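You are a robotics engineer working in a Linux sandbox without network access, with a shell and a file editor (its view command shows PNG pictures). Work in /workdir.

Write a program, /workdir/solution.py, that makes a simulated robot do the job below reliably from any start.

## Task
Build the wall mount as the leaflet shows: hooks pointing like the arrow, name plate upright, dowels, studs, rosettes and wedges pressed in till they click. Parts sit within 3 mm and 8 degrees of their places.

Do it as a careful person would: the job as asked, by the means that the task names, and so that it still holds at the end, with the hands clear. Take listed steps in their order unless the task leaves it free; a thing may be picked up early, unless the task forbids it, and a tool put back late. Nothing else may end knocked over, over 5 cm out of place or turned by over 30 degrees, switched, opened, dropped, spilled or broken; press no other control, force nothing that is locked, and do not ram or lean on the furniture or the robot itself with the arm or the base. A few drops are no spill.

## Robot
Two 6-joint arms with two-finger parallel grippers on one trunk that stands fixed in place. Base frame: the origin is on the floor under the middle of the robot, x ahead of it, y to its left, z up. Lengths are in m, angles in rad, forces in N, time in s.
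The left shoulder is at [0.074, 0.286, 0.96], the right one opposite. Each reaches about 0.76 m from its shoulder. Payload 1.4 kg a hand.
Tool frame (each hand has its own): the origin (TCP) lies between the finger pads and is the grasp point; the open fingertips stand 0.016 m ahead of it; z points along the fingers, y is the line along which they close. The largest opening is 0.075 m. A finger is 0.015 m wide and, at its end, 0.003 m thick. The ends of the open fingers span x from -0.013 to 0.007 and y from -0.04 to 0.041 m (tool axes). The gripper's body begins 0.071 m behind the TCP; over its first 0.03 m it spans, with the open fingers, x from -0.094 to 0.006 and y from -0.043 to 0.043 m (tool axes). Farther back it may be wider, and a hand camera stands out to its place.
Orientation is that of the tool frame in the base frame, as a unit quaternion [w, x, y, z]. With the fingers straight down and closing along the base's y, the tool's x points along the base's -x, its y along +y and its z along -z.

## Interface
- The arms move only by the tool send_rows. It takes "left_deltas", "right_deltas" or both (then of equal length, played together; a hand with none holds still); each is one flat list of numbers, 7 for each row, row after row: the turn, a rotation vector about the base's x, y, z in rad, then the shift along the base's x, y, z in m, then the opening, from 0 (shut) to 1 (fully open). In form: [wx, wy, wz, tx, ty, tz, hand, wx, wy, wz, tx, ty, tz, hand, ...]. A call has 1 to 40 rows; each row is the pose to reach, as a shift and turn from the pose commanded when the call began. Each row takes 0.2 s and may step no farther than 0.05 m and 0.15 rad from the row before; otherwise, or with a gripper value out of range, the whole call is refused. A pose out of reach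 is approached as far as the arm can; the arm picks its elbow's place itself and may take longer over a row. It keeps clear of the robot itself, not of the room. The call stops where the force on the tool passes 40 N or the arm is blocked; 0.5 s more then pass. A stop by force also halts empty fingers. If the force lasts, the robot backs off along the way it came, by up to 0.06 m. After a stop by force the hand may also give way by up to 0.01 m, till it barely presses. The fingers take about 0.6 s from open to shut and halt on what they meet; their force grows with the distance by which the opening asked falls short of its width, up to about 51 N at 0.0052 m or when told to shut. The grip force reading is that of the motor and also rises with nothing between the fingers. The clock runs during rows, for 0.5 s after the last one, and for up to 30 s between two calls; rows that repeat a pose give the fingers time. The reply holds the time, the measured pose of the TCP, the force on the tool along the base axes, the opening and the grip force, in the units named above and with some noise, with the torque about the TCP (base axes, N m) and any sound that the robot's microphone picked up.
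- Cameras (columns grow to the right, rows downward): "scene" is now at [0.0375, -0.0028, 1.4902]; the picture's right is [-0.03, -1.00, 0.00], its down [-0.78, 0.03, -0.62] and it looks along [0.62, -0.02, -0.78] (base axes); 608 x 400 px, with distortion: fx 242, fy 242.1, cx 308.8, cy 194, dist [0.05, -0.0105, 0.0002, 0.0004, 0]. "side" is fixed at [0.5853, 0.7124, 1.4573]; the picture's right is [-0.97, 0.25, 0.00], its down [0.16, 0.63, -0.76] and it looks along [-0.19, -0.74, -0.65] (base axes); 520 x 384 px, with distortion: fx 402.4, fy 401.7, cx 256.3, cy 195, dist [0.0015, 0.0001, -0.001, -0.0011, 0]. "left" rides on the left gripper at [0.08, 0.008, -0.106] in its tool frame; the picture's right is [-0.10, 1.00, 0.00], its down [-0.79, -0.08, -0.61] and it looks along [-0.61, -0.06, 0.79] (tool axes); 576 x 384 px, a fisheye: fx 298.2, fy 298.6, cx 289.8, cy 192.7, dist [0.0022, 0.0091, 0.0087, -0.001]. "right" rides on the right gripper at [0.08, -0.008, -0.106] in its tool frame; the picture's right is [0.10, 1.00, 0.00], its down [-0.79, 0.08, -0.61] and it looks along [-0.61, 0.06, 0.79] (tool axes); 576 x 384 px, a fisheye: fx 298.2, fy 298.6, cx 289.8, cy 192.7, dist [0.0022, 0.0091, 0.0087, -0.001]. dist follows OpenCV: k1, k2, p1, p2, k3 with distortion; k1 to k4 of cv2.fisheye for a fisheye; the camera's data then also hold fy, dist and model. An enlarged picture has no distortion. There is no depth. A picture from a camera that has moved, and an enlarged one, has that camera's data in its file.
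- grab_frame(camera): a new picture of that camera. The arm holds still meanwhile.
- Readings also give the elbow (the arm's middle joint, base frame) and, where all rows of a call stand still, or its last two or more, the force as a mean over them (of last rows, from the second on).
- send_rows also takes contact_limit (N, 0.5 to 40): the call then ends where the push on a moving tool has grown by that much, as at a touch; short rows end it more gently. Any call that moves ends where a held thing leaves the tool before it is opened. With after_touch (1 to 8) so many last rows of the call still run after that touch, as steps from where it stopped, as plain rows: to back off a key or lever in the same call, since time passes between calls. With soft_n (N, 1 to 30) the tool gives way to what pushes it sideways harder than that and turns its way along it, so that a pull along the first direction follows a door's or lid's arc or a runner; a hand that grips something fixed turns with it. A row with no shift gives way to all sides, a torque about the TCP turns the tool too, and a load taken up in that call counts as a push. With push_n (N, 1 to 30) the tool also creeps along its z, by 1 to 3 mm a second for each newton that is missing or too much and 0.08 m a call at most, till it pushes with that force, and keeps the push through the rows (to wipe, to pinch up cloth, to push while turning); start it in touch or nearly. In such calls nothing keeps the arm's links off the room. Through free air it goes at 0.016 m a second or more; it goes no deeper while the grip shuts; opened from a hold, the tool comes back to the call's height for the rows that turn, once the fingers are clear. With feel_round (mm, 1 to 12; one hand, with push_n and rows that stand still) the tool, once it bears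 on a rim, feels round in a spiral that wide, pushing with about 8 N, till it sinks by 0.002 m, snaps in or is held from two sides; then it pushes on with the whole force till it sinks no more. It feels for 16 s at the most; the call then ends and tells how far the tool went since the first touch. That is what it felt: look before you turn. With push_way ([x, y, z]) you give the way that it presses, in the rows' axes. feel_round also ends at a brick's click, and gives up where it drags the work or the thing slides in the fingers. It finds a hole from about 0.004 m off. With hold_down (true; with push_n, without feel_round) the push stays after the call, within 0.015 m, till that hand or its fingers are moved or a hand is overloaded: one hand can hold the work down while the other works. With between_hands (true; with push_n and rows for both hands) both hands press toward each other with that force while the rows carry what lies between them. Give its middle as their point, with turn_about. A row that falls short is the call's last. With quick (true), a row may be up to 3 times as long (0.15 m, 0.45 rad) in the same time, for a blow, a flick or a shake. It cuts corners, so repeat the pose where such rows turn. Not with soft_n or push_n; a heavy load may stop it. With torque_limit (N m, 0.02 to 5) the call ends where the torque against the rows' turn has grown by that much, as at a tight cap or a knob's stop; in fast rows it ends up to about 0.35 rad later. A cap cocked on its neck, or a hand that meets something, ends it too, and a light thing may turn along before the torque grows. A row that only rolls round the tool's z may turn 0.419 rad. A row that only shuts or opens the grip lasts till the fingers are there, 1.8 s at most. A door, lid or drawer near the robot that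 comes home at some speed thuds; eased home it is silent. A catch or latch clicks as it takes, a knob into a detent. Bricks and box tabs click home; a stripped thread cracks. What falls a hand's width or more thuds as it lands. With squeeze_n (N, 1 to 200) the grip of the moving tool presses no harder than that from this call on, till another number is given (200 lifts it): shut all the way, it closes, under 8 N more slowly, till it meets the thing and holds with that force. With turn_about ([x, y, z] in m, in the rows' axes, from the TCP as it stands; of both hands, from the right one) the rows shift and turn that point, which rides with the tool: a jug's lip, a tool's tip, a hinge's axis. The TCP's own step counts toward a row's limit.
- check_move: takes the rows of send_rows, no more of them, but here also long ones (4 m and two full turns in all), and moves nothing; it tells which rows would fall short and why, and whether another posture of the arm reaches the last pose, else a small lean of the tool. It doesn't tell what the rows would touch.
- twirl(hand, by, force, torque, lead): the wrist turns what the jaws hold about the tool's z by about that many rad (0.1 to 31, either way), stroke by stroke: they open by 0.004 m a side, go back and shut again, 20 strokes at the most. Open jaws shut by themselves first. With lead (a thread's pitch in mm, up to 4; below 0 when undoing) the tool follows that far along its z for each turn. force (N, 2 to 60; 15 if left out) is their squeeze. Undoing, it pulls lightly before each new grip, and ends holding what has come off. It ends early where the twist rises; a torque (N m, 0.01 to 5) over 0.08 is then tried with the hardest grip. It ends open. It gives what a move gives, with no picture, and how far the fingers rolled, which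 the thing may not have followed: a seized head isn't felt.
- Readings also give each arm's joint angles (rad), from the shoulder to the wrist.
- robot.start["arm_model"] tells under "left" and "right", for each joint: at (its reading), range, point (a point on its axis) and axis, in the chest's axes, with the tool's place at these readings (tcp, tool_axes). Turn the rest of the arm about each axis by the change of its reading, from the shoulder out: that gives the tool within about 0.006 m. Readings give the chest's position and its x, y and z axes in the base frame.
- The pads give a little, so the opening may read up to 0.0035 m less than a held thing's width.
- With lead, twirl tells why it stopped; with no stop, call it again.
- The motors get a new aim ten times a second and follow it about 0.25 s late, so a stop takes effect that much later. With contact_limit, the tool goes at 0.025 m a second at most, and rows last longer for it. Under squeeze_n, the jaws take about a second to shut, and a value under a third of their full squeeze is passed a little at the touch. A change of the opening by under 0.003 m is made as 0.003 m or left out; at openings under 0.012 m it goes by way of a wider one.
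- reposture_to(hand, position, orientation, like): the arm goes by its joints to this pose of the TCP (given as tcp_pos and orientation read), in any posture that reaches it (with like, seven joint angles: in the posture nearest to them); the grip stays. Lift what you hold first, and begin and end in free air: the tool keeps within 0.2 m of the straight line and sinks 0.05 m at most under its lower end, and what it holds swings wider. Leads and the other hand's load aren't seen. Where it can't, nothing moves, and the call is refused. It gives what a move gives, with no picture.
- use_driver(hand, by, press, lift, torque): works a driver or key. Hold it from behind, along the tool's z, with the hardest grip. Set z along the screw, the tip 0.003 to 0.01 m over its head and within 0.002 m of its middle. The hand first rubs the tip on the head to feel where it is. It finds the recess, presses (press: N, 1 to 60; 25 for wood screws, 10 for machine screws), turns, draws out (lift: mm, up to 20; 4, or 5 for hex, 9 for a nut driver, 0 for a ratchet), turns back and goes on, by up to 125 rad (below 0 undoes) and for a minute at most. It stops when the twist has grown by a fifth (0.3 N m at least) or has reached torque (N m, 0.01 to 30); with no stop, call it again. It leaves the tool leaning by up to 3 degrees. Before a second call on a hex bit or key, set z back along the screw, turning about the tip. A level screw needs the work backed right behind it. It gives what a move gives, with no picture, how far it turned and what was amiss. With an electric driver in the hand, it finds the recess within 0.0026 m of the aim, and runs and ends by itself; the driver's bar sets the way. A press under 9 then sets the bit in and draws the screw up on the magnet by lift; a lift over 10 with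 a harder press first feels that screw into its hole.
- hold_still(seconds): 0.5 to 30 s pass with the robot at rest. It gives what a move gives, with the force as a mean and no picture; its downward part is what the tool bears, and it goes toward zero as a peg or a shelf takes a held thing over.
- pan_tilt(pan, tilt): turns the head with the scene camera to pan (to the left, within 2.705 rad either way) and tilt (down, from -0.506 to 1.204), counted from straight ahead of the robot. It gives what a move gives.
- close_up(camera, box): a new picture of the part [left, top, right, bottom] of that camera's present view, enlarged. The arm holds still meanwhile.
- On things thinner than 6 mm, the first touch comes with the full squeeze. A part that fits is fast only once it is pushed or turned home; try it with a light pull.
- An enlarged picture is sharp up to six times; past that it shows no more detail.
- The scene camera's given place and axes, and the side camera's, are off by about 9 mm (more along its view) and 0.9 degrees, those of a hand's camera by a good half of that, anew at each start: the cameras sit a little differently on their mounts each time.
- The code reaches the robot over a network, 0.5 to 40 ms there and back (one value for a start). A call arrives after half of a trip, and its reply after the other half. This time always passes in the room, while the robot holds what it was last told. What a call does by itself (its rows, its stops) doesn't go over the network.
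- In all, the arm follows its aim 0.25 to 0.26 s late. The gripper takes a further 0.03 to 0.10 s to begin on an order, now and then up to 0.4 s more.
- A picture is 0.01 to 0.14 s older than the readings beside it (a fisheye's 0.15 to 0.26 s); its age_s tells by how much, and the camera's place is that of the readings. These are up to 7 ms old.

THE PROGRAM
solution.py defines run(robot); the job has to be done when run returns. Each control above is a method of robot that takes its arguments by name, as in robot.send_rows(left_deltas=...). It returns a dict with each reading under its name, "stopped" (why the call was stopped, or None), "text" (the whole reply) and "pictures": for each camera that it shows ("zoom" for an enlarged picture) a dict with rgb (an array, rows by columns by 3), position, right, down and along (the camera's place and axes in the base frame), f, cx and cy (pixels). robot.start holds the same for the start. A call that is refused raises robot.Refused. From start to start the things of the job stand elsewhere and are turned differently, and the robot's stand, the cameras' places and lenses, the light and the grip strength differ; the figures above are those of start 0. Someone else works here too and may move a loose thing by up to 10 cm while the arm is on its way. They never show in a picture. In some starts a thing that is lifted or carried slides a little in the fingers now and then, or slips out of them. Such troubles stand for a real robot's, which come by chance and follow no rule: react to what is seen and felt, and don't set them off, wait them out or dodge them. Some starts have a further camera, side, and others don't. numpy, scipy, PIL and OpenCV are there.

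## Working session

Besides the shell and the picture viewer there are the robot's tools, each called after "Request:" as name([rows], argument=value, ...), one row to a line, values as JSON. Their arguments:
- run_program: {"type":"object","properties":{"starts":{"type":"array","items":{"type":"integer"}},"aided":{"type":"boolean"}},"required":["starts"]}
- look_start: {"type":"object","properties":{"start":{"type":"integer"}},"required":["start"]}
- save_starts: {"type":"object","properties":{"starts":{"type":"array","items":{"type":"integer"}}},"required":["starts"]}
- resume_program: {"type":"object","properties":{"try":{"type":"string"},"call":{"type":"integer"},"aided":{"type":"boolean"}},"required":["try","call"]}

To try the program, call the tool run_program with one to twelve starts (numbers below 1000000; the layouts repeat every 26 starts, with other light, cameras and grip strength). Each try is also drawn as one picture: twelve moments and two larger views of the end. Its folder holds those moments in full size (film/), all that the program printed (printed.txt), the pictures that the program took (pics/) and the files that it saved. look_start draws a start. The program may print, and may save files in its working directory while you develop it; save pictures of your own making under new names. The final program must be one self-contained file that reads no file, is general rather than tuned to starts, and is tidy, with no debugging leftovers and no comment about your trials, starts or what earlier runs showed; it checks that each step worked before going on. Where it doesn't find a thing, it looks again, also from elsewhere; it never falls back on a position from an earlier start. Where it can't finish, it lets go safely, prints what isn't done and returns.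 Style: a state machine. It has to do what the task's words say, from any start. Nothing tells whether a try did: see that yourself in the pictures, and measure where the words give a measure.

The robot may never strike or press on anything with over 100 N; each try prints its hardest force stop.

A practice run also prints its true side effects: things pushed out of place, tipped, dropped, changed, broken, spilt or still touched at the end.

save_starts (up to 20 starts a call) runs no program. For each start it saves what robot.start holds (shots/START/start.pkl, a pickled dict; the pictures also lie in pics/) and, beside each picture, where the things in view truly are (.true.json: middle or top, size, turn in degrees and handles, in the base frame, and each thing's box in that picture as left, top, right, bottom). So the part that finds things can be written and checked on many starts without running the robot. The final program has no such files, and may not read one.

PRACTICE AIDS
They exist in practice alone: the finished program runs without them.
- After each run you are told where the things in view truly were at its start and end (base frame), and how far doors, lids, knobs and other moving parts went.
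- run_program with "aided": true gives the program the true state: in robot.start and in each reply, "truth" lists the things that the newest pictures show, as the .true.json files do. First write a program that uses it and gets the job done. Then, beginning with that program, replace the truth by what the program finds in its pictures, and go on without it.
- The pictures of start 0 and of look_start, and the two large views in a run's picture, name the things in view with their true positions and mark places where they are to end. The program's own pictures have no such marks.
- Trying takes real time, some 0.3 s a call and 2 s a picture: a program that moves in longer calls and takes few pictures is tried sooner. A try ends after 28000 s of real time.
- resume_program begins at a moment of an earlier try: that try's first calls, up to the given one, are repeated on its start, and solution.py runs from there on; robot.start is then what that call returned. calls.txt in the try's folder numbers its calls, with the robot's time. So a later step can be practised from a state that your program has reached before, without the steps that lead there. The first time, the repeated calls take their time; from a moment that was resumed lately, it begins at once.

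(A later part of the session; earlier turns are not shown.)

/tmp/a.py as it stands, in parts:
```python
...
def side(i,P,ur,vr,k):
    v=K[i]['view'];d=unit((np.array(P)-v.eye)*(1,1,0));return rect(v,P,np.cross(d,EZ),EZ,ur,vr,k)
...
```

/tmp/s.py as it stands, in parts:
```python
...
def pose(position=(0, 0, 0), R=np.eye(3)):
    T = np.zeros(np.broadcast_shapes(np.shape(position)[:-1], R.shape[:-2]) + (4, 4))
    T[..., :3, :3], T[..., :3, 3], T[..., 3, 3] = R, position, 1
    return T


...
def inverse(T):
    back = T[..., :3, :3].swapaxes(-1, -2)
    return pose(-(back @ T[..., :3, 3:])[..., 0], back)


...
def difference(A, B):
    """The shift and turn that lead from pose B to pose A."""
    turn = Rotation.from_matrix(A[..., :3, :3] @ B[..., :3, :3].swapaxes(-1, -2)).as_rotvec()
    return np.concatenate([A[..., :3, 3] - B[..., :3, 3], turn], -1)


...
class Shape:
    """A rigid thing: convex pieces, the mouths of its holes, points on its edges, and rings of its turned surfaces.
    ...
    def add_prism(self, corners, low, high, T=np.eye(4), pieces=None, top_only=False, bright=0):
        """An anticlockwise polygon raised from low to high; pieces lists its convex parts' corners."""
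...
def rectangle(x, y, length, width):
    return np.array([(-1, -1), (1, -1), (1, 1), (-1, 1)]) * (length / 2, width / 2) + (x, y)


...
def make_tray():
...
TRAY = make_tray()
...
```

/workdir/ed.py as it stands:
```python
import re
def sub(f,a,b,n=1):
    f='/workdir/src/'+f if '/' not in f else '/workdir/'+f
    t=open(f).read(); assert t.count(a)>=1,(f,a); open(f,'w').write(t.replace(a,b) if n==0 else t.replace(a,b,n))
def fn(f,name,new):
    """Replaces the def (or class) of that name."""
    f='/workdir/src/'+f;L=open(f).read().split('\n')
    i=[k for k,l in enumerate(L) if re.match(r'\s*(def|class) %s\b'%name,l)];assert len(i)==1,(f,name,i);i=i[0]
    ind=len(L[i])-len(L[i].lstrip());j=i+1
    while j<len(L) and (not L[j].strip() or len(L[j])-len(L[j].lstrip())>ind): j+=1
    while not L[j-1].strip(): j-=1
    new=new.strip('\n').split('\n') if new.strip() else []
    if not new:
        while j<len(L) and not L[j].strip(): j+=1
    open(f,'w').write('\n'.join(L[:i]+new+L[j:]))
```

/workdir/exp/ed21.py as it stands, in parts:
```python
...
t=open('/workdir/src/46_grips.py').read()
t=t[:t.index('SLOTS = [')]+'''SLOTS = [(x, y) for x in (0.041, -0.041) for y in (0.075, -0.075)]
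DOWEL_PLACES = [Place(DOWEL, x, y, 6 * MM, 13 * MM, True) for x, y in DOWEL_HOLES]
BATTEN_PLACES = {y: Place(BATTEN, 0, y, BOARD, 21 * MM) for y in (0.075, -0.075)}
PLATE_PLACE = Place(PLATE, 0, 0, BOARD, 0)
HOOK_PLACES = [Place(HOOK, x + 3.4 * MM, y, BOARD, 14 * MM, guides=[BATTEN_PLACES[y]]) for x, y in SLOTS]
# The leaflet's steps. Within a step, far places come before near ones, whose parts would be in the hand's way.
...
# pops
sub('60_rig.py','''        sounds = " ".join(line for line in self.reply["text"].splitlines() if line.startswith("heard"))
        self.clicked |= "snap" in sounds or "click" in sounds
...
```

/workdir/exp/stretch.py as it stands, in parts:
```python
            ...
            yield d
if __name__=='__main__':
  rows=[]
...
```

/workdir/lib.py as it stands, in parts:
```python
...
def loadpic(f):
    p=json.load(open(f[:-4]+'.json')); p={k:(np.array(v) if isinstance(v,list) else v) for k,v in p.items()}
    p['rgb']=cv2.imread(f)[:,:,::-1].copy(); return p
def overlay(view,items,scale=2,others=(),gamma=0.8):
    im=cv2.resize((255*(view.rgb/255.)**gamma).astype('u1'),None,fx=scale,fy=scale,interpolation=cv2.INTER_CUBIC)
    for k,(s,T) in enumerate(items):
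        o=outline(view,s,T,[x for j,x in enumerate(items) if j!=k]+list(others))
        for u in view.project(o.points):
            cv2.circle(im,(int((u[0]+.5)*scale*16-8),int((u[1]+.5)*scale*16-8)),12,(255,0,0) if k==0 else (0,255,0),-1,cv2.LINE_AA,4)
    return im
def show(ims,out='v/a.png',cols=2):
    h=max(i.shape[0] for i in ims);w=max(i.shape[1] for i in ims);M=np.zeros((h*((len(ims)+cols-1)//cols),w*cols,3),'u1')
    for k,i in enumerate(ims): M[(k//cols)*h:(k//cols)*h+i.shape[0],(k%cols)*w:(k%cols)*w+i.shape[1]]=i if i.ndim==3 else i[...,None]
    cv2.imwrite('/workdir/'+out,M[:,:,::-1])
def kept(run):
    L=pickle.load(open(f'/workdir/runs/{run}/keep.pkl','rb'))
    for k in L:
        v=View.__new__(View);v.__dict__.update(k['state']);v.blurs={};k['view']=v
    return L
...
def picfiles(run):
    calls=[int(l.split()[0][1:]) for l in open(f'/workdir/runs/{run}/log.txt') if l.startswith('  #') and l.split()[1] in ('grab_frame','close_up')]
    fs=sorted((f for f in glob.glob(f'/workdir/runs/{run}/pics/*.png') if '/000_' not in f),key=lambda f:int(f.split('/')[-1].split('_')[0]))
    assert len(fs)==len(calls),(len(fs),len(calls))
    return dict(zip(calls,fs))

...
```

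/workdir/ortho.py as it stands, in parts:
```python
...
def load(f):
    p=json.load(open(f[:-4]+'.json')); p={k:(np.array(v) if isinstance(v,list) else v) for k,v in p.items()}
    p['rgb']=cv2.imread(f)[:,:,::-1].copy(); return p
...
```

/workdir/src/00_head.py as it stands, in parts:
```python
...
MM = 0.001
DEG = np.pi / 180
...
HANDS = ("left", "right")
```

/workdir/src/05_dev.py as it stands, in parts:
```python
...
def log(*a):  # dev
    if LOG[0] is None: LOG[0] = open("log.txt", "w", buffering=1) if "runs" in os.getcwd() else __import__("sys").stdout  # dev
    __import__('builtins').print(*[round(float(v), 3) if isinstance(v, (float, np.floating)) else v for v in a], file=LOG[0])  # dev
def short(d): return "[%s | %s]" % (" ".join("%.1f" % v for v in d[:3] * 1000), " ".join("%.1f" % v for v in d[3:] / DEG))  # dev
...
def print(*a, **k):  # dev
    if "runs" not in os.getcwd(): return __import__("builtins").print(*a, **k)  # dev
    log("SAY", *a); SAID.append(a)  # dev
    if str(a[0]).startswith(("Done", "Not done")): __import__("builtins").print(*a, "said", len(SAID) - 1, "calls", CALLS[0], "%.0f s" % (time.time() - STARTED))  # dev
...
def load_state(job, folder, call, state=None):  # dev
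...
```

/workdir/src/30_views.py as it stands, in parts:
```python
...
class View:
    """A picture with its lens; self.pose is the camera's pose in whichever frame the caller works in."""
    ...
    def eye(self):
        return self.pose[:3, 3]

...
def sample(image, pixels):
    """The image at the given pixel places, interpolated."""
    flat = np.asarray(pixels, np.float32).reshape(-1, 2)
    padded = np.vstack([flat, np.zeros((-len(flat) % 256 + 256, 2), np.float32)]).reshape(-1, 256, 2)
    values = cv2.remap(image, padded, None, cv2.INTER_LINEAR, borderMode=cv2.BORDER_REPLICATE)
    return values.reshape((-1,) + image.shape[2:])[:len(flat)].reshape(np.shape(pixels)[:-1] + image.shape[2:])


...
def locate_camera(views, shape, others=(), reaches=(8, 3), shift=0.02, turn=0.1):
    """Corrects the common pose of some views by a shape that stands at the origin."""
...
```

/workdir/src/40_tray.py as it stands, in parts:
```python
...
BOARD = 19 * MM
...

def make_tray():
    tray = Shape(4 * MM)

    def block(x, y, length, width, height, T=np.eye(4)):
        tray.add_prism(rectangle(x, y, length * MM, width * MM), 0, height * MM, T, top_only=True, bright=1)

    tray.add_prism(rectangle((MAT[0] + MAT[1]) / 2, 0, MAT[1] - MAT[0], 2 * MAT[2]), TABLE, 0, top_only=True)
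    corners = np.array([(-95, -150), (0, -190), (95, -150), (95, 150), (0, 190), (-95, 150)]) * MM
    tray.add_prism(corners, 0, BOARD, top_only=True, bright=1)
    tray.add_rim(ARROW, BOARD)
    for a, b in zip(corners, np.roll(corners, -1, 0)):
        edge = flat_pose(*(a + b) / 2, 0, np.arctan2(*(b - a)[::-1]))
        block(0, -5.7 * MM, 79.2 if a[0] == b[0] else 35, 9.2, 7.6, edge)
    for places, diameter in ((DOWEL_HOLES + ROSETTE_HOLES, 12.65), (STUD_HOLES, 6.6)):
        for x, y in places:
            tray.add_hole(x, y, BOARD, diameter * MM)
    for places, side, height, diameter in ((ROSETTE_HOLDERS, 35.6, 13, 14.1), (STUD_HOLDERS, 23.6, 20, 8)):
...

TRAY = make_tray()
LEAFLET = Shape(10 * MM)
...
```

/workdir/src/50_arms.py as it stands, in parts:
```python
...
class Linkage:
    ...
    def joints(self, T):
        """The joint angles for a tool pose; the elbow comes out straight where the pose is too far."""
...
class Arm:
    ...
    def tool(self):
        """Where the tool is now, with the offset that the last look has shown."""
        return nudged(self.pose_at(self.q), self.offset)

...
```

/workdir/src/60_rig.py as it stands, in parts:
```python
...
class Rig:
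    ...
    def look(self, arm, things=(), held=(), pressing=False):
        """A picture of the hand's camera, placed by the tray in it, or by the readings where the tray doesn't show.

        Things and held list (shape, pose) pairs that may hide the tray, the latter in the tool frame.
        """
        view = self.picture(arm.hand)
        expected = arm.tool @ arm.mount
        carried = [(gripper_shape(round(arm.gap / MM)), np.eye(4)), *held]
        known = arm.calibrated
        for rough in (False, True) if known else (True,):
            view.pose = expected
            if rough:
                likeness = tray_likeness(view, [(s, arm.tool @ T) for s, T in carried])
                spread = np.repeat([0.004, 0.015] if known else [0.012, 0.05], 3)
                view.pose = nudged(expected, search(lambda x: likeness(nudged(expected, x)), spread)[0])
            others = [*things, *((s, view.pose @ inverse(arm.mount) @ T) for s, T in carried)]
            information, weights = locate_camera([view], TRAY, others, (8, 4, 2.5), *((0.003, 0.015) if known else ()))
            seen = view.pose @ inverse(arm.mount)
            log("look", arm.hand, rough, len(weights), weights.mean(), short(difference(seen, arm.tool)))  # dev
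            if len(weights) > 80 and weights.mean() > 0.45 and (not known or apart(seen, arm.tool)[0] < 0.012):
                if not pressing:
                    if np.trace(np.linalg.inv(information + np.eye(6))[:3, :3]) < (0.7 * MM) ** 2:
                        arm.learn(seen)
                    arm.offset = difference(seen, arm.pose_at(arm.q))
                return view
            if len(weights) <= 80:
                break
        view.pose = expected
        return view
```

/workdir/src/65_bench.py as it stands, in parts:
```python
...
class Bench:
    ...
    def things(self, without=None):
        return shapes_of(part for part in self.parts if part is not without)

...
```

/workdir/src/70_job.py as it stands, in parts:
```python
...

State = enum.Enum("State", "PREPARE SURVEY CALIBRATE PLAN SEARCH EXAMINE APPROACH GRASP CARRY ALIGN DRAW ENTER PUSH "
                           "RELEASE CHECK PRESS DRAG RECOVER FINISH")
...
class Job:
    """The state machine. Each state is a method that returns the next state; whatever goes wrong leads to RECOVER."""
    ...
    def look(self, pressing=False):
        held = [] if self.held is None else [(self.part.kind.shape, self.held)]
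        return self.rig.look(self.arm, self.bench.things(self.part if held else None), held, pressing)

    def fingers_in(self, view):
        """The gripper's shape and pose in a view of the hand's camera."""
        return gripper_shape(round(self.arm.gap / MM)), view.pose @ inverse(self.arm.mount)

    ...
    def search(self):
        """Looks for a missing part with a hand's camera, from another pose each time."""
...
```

```bash
cd /workdir && cat > exp/lookbench.py <<'E'
"""Rebuilds the inputs of recorded looks."""
from lib import *
import re
@functools.lru_cache(None)
def parse(run):
    looks={};states=[];c=0
    for l in open(f'/workdir/runs/{run}/log.txt'):
        if l.startswith('  #'): c=int(l.split()[0][1:])
        if l.startswith('look'): looks[c]=l.strip()
        if l.startswith('== '): states.append((c,l.split()[1]))
    return looks,states
def job_before(run,call):
    c,s=[x for x in parse(run)[1] if x[0]<call][-1]
    job=Job(SimpleNamespace(start={}));load_state(job,f'/workdir/runs/{run}',c,s);return job,s
@functools.lru_cache(None)
def nominal(run,hand):
    looks,states=parse(run)
    c=next(c for c,s in states if s=='ALIGN' and c+1 in looks and looks[c+1].split()[1]==hand)
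    job,_=job_before(run,c+1)
    return inverse(job.arm.read)@View(loadpic(picfiles(run)[c+1])).told
def rebuild(run,call):
    job,s=job_before(run,call);hand=parse(run)[0][call].split()[1]
    view=View(loadpic(picfiles(run)[call]));arm=job.arm=job.rig.arms[HANDS.index(hand)]
    arm.read=view.told@inverse(nominal(run,hand));arm.q=arm.linkage.joints(arm.read)
    last=[l for l in open(f'/workdir/runs/{run}/log.txt') if re.match(r'  #\d+ t\d+ '+hand,l) and int(l.split()[0][1:])<call][-1]
    arm.gap=float(re.search(r'gap ([\d.-]+)',last)[1])*MM
    if s in('APPROACH','EXAMINE','PRESS','DRAG'): arm.offset=np.zeros(6)
    job.rig.picture=lambda *a:view
    return job,view,s
def drawn(job,view):
    held=[] if job.held is None else [(job.part.kind.shape,view.pose@inverse(job.arm.mount)@job.held)]
    others=[*job.bench.things(job.part if held else None),job.fingers_in(view),*held]
    return overlay(view,[(TRAY,np.eye(4))],2,others)
if __name__=='__main__':
    ims=[]
    for a in sys.argv[1:]:
        run,call=a.split(':');job,view,s=rebuild(run,int(call));print(a,s,parse(run)[0][int(call)]);job.look(True);ims.append(drawn(job,view))
    show([cv2.resize(i,None,fx=.8,fy=.8,interpolation=cv2.INTER_AREA) for i in ims])
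E
./py exp/lookbench.py 021_start69:523 021_start63:431 021_start65:654 021_start68:597
```

```text
021_start69:523 GRASP look left False 132 0.633 [3.3 -3.1 -6.0 | 0.2 -0.8 0.5]
look left False 132 0.637 [2.9 -2.1 -6.4 | 0.4 -0.7 0.5]
021_start63:431 ENTER look left False 129 0.527 [4.1 -1.4 -0.0 | -0.2 -0.1 0.5]
look left False 129 0.58 [4.8 -1.7 -0.4 | -0.2 -0.1 0.6]
021_start65:654 ALIGN look left True 168 0.333 [-0.6 -0.0 -0.2 | 0.1 -0.5 -0.3]
look left False 174 0.312 [-1.8 -0.7 -1.3 | 0.1 -0.2 -0.5]
look left True 170 0.335 [-2.3 1.2 -1.3 | 0.1 -0.3 -0.5]
021_start68:597 APPROACH look left True 299 0.318 [0.5 0.5 0.2 | 0.0 0.0 0.1]
look left False 299 0.318 [-0.1 0.6 -0.3 | -0.2 -0.0 -0.1]
look left True 303 0.316 [-0.1 0.7 -0.3 | -0.2 -0.0 -0.0]
```

View /workdir/v/a.png

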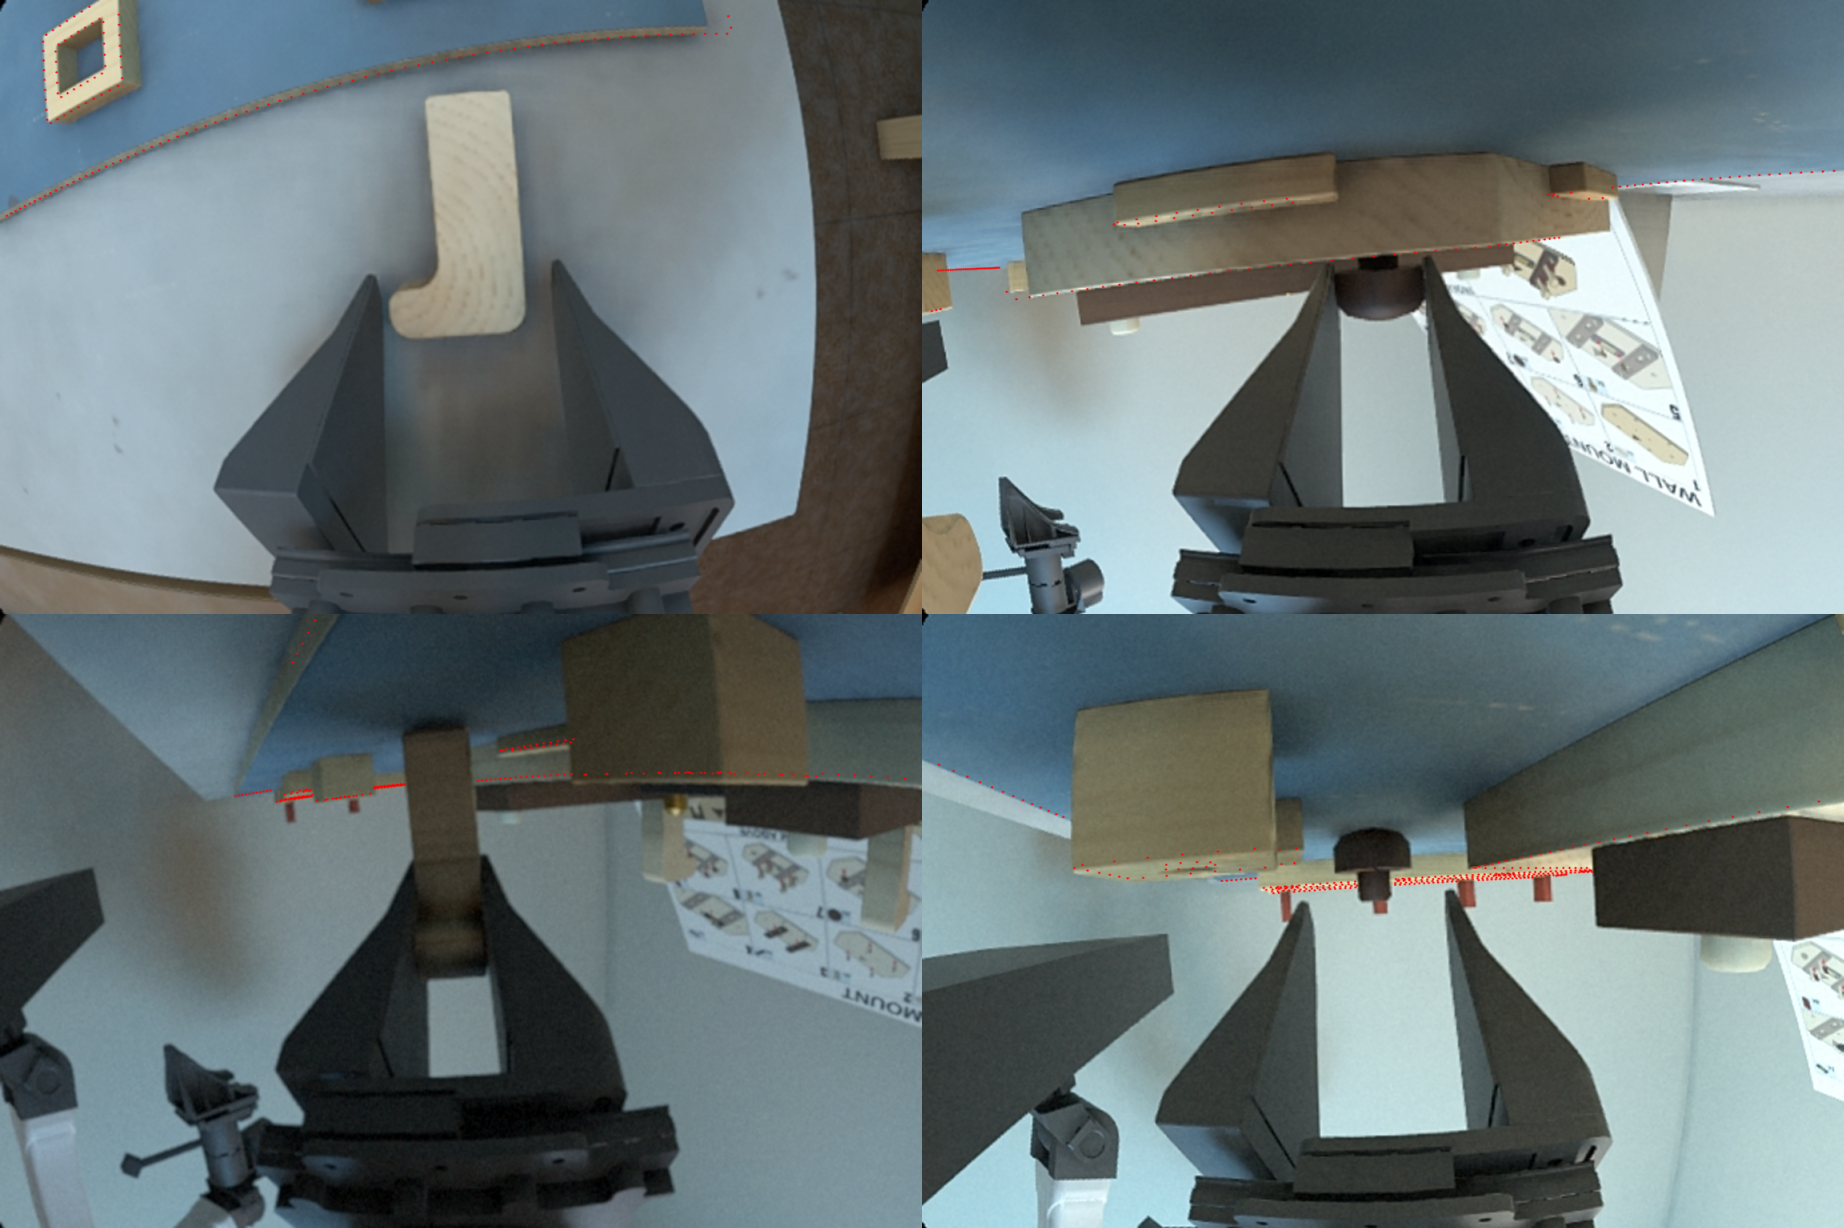

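```bash
cd /workdir && cat > exp/lookvar.py <<'E'
from lookbench import *
import random
def full_tray():
    orig=Shape.add_prism
    def ap(self,corners,low,high,T=np.eye(4),pieces=None,top_only=False,bright=0): return orig(self,corners,low,high,T,pieces,False,bright)
    Shape.add_prism=ap; t=make_tray(); Shape.add_prism=orig; return t
FULL=full_tray()
def sub(t,keep):
    import copy; s=copy.copy(t); s.edges=t.edges[keep]; return s
vertical=np.abs(FULL.edges[:,5])>.9; foot=FULL.edges[:,8]<-.9
VERT=sub(FULL,~foot)
def fit(job,view,shape,reaches,prior):
    arm=job.arm; view.pose=arm.tool@arm.mount
    held=[] if job.held is None else [(job.part.kind.shape,arm.tool@job.held)]
    others=[*job.bench.things(job.part if held else None),job.fingers_in(view),*held]
    info,w=locate_camera([view],shape,others,reaches,*prior)
    seen=view.pose@inverse(arm.mount)
    return seen,len(w),w.mean(),info
if __name__=='__main__':
    cases=[]
    for run in sorted(glob.glob('/workdir/runs/021_start*')):
        run=run.split('/')[-1]; looks,states=parse(run); first=next(c for c,s in states if s=='PLAN')
        cases+=[(run,c,l) for c,l in looks.items() if c>first]
    weak=[x for x in cases if float(x[2].split()[4])<.6 or int(x[2].split()[3])<150]
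    random.seed(0); strong=random.sample([x for x in cases if x not in weak],60)
    out=[]
    for run,c,l in weak+strong:
        job,view,s=rebuild(run,c); r={}
        for name,shape,reaches,prior in (('now',TRAY,(8,4,2.5),(.003,.015)),('tight',TRAY,(8,4,2.5),(.0012,.005)),('vert',VERT,(8,4,2.5),(.0012,.005)),('full',FULL,(8,4,2.5),(.0012,.005))):
            r[name]=fit(job,view,shape,reaches,prior)
        out.append((run,c,s,(run,c,l) in weak,job.arm.tool,view.eye[2],r))
    pickle.dump(out,open('/workdir/v/lookvar.pkl','wb'))
E
time PYTHONPATH=exp:. ./py exp/lookvar.py; cat py
```

```text
#!/bin/bash
cd /workdir; OMP_NUM_THREADS=1 OPENBLAS_NUM_THREADS=1 PYTHONPATH=/workdir:/workdir/exp:$PYTHONPATH exec python3 "$@"Traceback (most recent call last):
  File "/workdir/exp/lookvar.py", line 1, in <module>
    from lookbench import *
  File "/workdir/exp/lookbench.py", line 2, in <module>
    from lib import *
  File "/workdir/lib.py", line 2, in <module>
    for _f in sorted(_g.glob('/workdir/src/*.py')): exec(compile(open(_f).read(),_f,'exec'))
                                                    ~~~~^^^^^^^^^^^^^^^^^^^^^^^^^^^^^^^^^^^^
  File "/workdir/src/00_head.py", line 9, in <module>
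    import cv2
ModuleNotFoundError: No module named 'cv2'

real	0m0.040s
user	0m0.035s
sys	0m0.004s
```

```bash
cd /workdir && time ./py exp/lookvar.py && cat > exp/lookvar2.py <<'E'
from lib import *
out=pickle.load(open('/workdir/v/lookvar.pkl','rb'))
for name in ('tight','vert','full'):
    d=np.array([difference(r[name][0],r['now'][0]) for run,c,s,weak,tool,z,r in out if not weak])
    print(name,'strong: mean',short(d.mean(0)),'rms',(np.sqrt((d**2).mean(0))*np.r_[[1000]*3,[1/DEG]*3]).round(2),'support',np.mean([r[name][2] for run,c,s,weak,tool,z,r in out if not weak]).round(2))
for run,c,s,weak,tool,z,r in out:
    if weak and (z<.04 or r['now'][1]<150): print(run[-2:],c,s[:5],'z%.0f'%(z*1000),*['%s %d %.2f %s'%(n[0],v[1],v[2],short(difference(v[0],tool))[:-1].split('|')[0]) for n,v in r.items()])
E
./py exp/lookvar2.py | cut -c1-170 | awk 'NR<=3 || NR%2==0'
```

```text
tight strong: mean [0.0 -0.0 -0.0 | -0.0 0.0 -0.0] rms [0.06 0.04 0.03 0.02 0.03 0.02] support 0.82
vert strong: mean [0.0 0.0 -0.0 | -0.0 0.0 -0.0] rms [0.07 0.04 0.04 0.02 0.03 0.02] support 0.8
full strong: mean [0.0 0.0 -0.0 | 0.0 0.0 -0.0] rms [0.15 0.05 0.07 0.02 0.03 0.02] support 0.76
63 46 APPRO z159 n 129 0.87 [0.2 1.4 0.2  t 129 0.86 [0.4 1.4 0.2  v 133 0.85 [0.4 1.4 0.2  f 139 0.84 [0.4 1.5 0.2 
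63 52 GRASP z86 n 145 0.81 [0.4 -0.1 -0.7  t 145 0.81 [0.4 -0.1 -0.7  v 149 0.81 [0.4 -0.1 -0.7  f 165 0.75 [0.4 -0.0 -0.7 
63 368 ALIGN z25 n 189 0.52 [-0.1 2.3 -1.0  t 187 0.51 [0.2 1.4 -1.0  v 228 0.50 [0.5 1.1 -1.0  f 278 0.49 [0.7 1.8 -1.0 
63 374 ENTER z20 n 172 0.52 [0.2 -0.0 0.3  t 172 0.52 [0.3 0.0 0.3  v 202 0.47 [1.0 -1.2 0.2  f 228 0.47 [1.0 -0.9 0.2 
63 380 ALIGN z25 n 189 0.50 [0.2 -0.2 -0.6  t 189 0.50 [0.0 -0.2 -0.6  v 229 0.49 [0.8 -0.7 -0.6  f 273 0.49 [0.8 -0.5 -0.6 
63 386 ENTER z18 n 130 0.62 [0.7 0.5 0.7  t 134 0.59 [-0.1 0.2 0.7  v 167 0.52 [-0.0 -0.7 0.7  f 213 0.46 [-0.0 -1.1 0.7 
63 392 ALIGN z26 n 190 0.53 [-0.9 0.0 0.1  t 188 0.52 [-0.6 -0.1 0.1  v 230 0.49 [-0.2 -0.7 0.1  f 276 0.48 [-0.1 -0.2 0.1 
63 398 ENTER z20 n 168 0.52 [2.3 0.2 0.4  t 169 0.48 [0.5 -0.3 0.3  v 207 0.46 [1.0 -1.1 0.3  f 246 0.47 [1.0 -0.8 0.3 
63 404 ALIGN z25 n 187 0.49 [-0.2 -0.1 -0.2  t 187 0.49 [-0.0 -0.1 -0.3  v 229 0.48 [0.8 -1.0 -0.3  f 274 0.46 [1.0 -0.4 -0.2 
63 410 ALIGN z29 n 189 0.55 [-0.1 -0.6 -0.6  t 190 0.55 [-0.1 -0.4 -0.6  v 233 0.49 [0.0 -0.8 -0.6  f 282 0.49 [0.0 -0.6 -0.6 
63 416 ENTER z20 n 172 0.51 [0.8 0.5 0.6  t 172 0.52 [0.6 0.4 0.6  v 204 0.47 [0.8 -0.6 0.5  f 245 0.48 [0.9 -0.1 0.6 
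63 422 ALIGN z24 n 187 0.49 [-0.1 -0.3 -0.2  t 187 0.49 [-0.2 -0.1 -0.2  v 228 0.45 [0.0 -1.0 -0.2  f 274 0.47 [0.2 -0.4 -0.2 
63 428 ALIGN z25 n 187 0.50 [-0.4 -0.3 0.1  t 187 0.50 [-0.3 -0.2 0.1  v 227 0.46 [0.3 -0.8 0.1  f 272 0.47 [0.3 -0.5 0.1 
64 113 PRESS z155 n 116 0.70 [-0.4 -1.5 0.3  t 113 0.68 [-0.3 -1.6 0.3  v 114 0.68 [-0.3 -1.6 0.3  f 114 0.68 [-0.3 -1.6 0.3 
64 117 PRESS z151 n 104 0.70 [-0.4 -1.6 0.3  t 100 0.66 [-0.3 -1.7 0.3  v 100 0.66 [-0.3 -1.7 0.3  f 100 0.66 [-0.3 -1.7 0.3 
64 167 GRASP z58 n 124 0.87 [0.9 -0.2 1.4  t 124 0.87 [0.8 -0.3 1.4  v 128 0.86 [0.7 -0.3 1.4  f 150 0.78 [0.6 -0.3 1.4 
64 301 GRASP z28 n 180 0.48 [0.2 -0.4 0.1  t 181 0.47 [0.0 -0.5 0.1  v 218 0.49 [-0.1 -0.5 0.1  f 260 0.48 [-0.1 -0.5 0.1 
64 310 ALIGN z47 n 66 0.49 [-0.1 0.7 0.2  t 66 0.49 [-0.1 0.2 0.2  v 71 0.50 [-0.4 -0.1 0.3  f 71 0.50 [-0.4 -0.1 0.3 
64 539 APPRO z97 n 19 0.84 [-1.2 -0.4 0.2  t 19 0.81 [-1.2 -0.1 0.2  v 19 0.81 [-1.2 -0.1 0.2  f 19 0.81 [-1.2 -0.1 0.2 
64 556 ALIGN z70 n 117 0.76 [-0.1 -0.2 -0.4  t 118 0.76 [0.0 -0.5 -0.4  v 118 0.76 [0.0 -0.5 -0.4  f 118 0.76 [0.0 -0.5 -0.4 
64 562 PUSH z53 n 68 0.65 [0.6 3.0 -1.0  t 68 0.71 [-0.8 1.5 0.2  v 68 0.71 [-0.8 1.5 0.2  f 68 0.71 [-0.8 1.5 0.2 
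64 645 APPRO z143 n 82 0.87 [-0.8 -0.1 -0.3  t 82 0.87 [-0.4 -0.3 -0.2  v 89 0.82 [-0.4 -0.3 -0.2  f 99 0.74 [-0.4 -0.4 -0.3 
65 183 DRAG z149 n 109 0.86 [-0.6 1.6 -1.5  t 109 0.77 [-0.6 1.5 -1.4  v 126 0.72 [-0.5 1.5 -1.3  f 199 0.57 [-0.4 1.5 -0.8 
65 204 GRASP z35 n 147 0.73 [-0.0 0.3 -0.5  t 147 0.73 [-0.1 0.2 -0.5  v 149 0.73 [-0.1 0.2 -0.5  f 149 0.73 [-0.1 0.2 -0.5 
65 241 ALIGN z27 n 324 0.54 [-0.6 -1.1 0.0  t 322 0.54 [-0.0 -0.7 -0.0  v 339 0.53 [-0.1 -0.2 -0.0  f 360 0.55 [-0.0 -0.3 -0.0 
65 247 ENTER z15 n 55 0.17 [-0.2 0.3 0.2  t 55 0.15 [-0.2 0.1 0.2  v 70 0.20 [0.7 1.0 0.4  f 89 0.31 [1.0 1.0 1.1 
65 654 ALIGN z19 n 174 0.31 [-1.8 -0.7 -1.3  t 172 0.31 [-1.1 -0.1 -1.3  v 224 0.31 [-0.9 1.3 -1.3  f 276 0.40 [-0.9 2.2 -1.3 
65 660 PUSH z17 n 167 0.43 [0.3 2.4 -0.6  t 165 0.40 [-0.1 1.1 -0.5  v 221 0.43 [0.4 1.5 -0.6  f 274 0.46 [0.3 1.5 -0.5 
65 710 APPRO z175 n 127 0.75 [1.3 -0.9 0.4  t 127 0.74 [1.2 -0.8 0.3  v 130 0.75 [1.2 -0.8 0.3  f 131 0.75 [1.2 -0.8 0.3 
65 919 ALIGN z142 n 142 0.78 [0.2 1.2 0.3  t 142 0.77 [0.2 1.2 0.3  v 149 0.75 [0.2 1.2 0.3  f 195 0.63 [0.2 0.5 0.4 
67 592 APPRO z214 n 110 0.87 [0.2 -1.3 -0.1  t 110 0.87 [-0.0 -1.1 -0.1  v 115 0.84 [-0.0 -1.1 -0.2  f 118 0.82 [-0.0 -1.1 -0.2 
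67 598 GRASP z137 n 81 0.89 [-0.2 -0.0 -0.2  t 80 0.89 [-0.2 -0.0 -0.2  v 80 0.89 [-0.2 -0.0 -0.2  f 80 0.89 [-0.2 -0.0 -0.2 
68 600 GRASP z10 n 30 0.25 [-0.9 -2.4 1.7  t 29 0.19 [-0.2 0.2 0.2  v 50 0.37 [0.3 1.5 -0.2  f 96 0.52 [0.4 1.5 -0.2 
68 630 APPRO z39 n 266 0.56 [1.4 0.2 1.2  t 266 0.57 [1.4 0.1 1.2  v 301 0.56 [1.5 0.1 1.2  f 361 0.58 [1.6 0.1 1.2 
69 523 GRASP z142 n 132 0.64 [2.9 -2.1 -6.4  t 134 0.61 [-0.7 -0.2 -1.0  v 144 0.58 [-0.9 -0.2 -0.9  f 239 0.47 [-1.0 0.3 -1.4 
69 527 GRASP z151 n 135 0.62 [3.3 -2.8 -6.5  t 137 0.61 [-0.6 -0.6 -0.5  v 149 0.56 [-0.3 -0.7 -0.8  f 245 0.49 [-0.8 -0.3 -1.4 
70 606 ALIGN z29 n 301 0.57 [0.2 0.3 -0.4  t 304 0.56 [0.3 0.5 -0.3  v 329 0.54 [0.6 0.9 -0.3  f 382 0.57 [0.5 0.9 -0.3 
real	0m38.347s
user	0m37.467s
sys	0m0.692s
```

```bash
cd /workdir && python3 - <<'E'
import sys; sys.path.insert(0,'/workdir')
from ed import *
sub('40_tray.py','''def make_tray():
    tray = Shape(4 * MM)

    def block(x, y, length, width, height, T=np.eye(4)):
        tray.add_prism(rectangle(x, y, length * MM, width * MM), 0, height * MM, T, top_only=True, bright=1)
''','''def make_tray(from_above):
    """The tray with the edges that show well from above, or with those that show from the side."""
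    tray, edges = Shape(4 * MM), {"top_only": from_above, "bright": int(from_above)}

    def block(x, y, length, width, height, T=np.eye(4)):
        tray.add_prism(rectangle(x, y, length * MM, width * MM), 0, height * MM, T, **edges)
''')
sub('40_tray.py','tray.add_prism(corners, 0, BOARD, top_only=True, bright=1)','tray.add_prism(corners, 0, BOARD, **edges)')
sub('40_tray.py','TRAY = make_tray()','TRAY, TRAY_FROM_THE_SIDE = make_tray(True), make_tray(False)')
sub('60_rig.py','''        known = arm.calibrated
''','''        known, tray = arm.calibrated, TRAY if expected[2, 3] > 0.045 else TRAY_FROM_THE_SIDE
''')
sub('60_rig.py','locate_camera([view], TRAY, others, (8, 4, 2.5), *((0.003, 0.015) if known else ()))','locate_camera([view], tray, others, (8, 4, 2.5), *((0.0014, 0.006) if known else ()))')
E
cat > exp/lookvar3.py <<'E'
from lookbench import *
out=pickle.load(open('/workdir/v/lookvar.pkl','rb'))
ims=[]
for run,c,s,weak,tool,z,r in out:
    if z<.045:
        job,view,s=rebuild(run,c);print(run[-2:],c,s[:5],'z%.0f'%(z*1000),'%.2f'%r['now'][2],end=' ');job.look(True)
E
./py exp/lookvar3.py | grep -v "^look" | awk 'NR%2==0' | cut -c1-120
```

```text
63 368 ALIGN z25 0.52 look left False 278 0.528 [0.8 2.0 -1.0 | 0.1 0.4 0.2]
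63 374 ENTER z20 0.52 look left False 225 0.541 [0.7 -1.8 0.0 | -0.2 -0.3 0.1]
63 380 ALIGN z25 0.50 look left False 274 0.52 [0.8 -0.4 -0.6 | 0.0 -0.0 0.3]
63 386 ENTER z18 0.62 look left False 213 0.488 [-0.0 -0.9 0.7 | -0.2 -0.3 -0.1]
63 392 ALIGN z26 0.53 look left False 276 0.513 [-0.1 -0.1 0.1 | 0.0 -0.0 0.2]
63 398 ENTER z20 0.52 look left False 246 0.507 [0.9 -0.7 0.4 | -0.2 -0.2 0.3]
63 404 ALIGN z25 0.49 look left False 274 0.493 [0.9 -0.6 -0.2 | -0.1 -0.1 0.4]
63 410 ALIGN z29 0.55 look left False 282 0.509 [0.0 -0.6 -0.6 | 0.0 0.1 0.4]
63 416 ENTER z20 0.51 look left False 225 0.534 [1.4 -1.4 0.4 | -0.3 -0.2 0.1]
63 422 ALIGN z24 0.49 look left False 274 0.51 [0.1 -0.3 -0.1 | -0.0 0.1 0.5]
63 428 ALIGN z25 0.50 look left False 273 0.512 [0.2 -0.5 0.1 | -0.1 0.0 0.5]
64 84 GRASP z43 0.54 look right False 442 0.503 [-0.4 -1.3 -0.1 | -0.1 0.2 -0.2]
64 88 GRASP z42 0.54 look right False 438 0.516 [-0.2 -1.1 -0.0 | -0.1 0.2 -0.2]
64 301 GRASP z28 0.48 look right False 259 0.499 [-0.1 -0.5 0.1 | -0.0 0.0 -0.0]
65 204 GRASP z35 0.73 look right False 149 0.73 [-0.0 0.2 -0.5 | -0.0 0.1 0.0]
65 238 ALIGN z37 0.53 look right False 511 0.566 [0.4 -0.3 -0.2 | -0.1 0.2 0.1]
65 244 ALIGN z26 0.53 look right False 358 0.559 [-0.0 -0.2 -0.1 | -0.1 0.3 0.1]
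65 651 ALIGN z39 0.45 look left False 401 0.499 [-0.4 1.5 -1.2 | -0.0 0.3 0.0]
65 657 ALIGN z20 0.29 look left False 291 0.402 [-0.1 1.3 -0.8 | 0.1 0.2 0.0]
65 663 CHECK z34 0.39 look left False 455 0.502 [-0.9 -0.2 -0.4 | 0.2 0.1 0.2]
65 756 PUSH z41 0.42 look left False 737 0.51 [0.3 1.4 -0.5 | 0.0 -0.1 0.1]
68 600 GRASP z10 0.25 look left False 96 0.705 [0.4 1.5 -0.2 | 0.0 0.0 0.2]
68 630 APPRO z39 0.56 look right False 328 0.569 [1.6 0.2 1.2 | 0.3 0.0 0.1]
70 603 ALIGN z29 0.58 look left False 386 0.601 [0.5 1.1 -0.3 | -0.3 0.1 -0.0]
70 609 PUSH z25 0.43 look left False 371 0.478 [-0.8 0.6 -0.4 | -0.2 0.1 0.1]
```

```bash
cd /workdir && ./py - <<'E'
import pickle,glob
f=sorted(glob.glob('shots/*/start.pkl'))[0]
s=pickle.load(open(f,'rb'))
for j in s['arm_model']['left']['joints'] if 'joints' in s['arm_model']['left'] else s['arm_model']['left'].items(): print(j)
E
```

```text
('at', [0.78348, 0.32585, 0.0, 1.47742, 1.335, 1.57324, 0.78069])
('range', [[-2.58309, 3.01942], [-1.53589, 2.05949], [0.0, 0.0], [0.03491, 3.05433], [-1.53589, 1.53589], [0.03491, 3.10669], [-2.05949, 2.05949]])
('point', [[0.06, 0.3, -0.0409], [0.0742, 0.2859, 0.0], [0.0742, 0.2859, 0.0], [0.134, 0.2262, 0.2501], [0.3128, 0.0482, 0.252], [0.3409, 0.0202, 0.1782], [0.3131, 0.048, 0.1427]])
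('axis', [[0.0, 0.0, -1.0], [0.7057, 0.7085, 0.0], [0.0, 0.0, 0.0], [0.7057, 0.7085, 0.0], [0.7057, 0.7085, 0.0], [0.7085, -0.7057, 0.0033], [-0.004, 0.0006, 1.0]])
('slides', [False, False, False, False, False, False, False])
('tcp', [0.2696, 0.0481, 0.0116])
('tool_axes', [[-1.0, 0.0027, -0.004], [0.0027, 1.0, -0.0006], [0.004, -0.0006, -1.0]])
```

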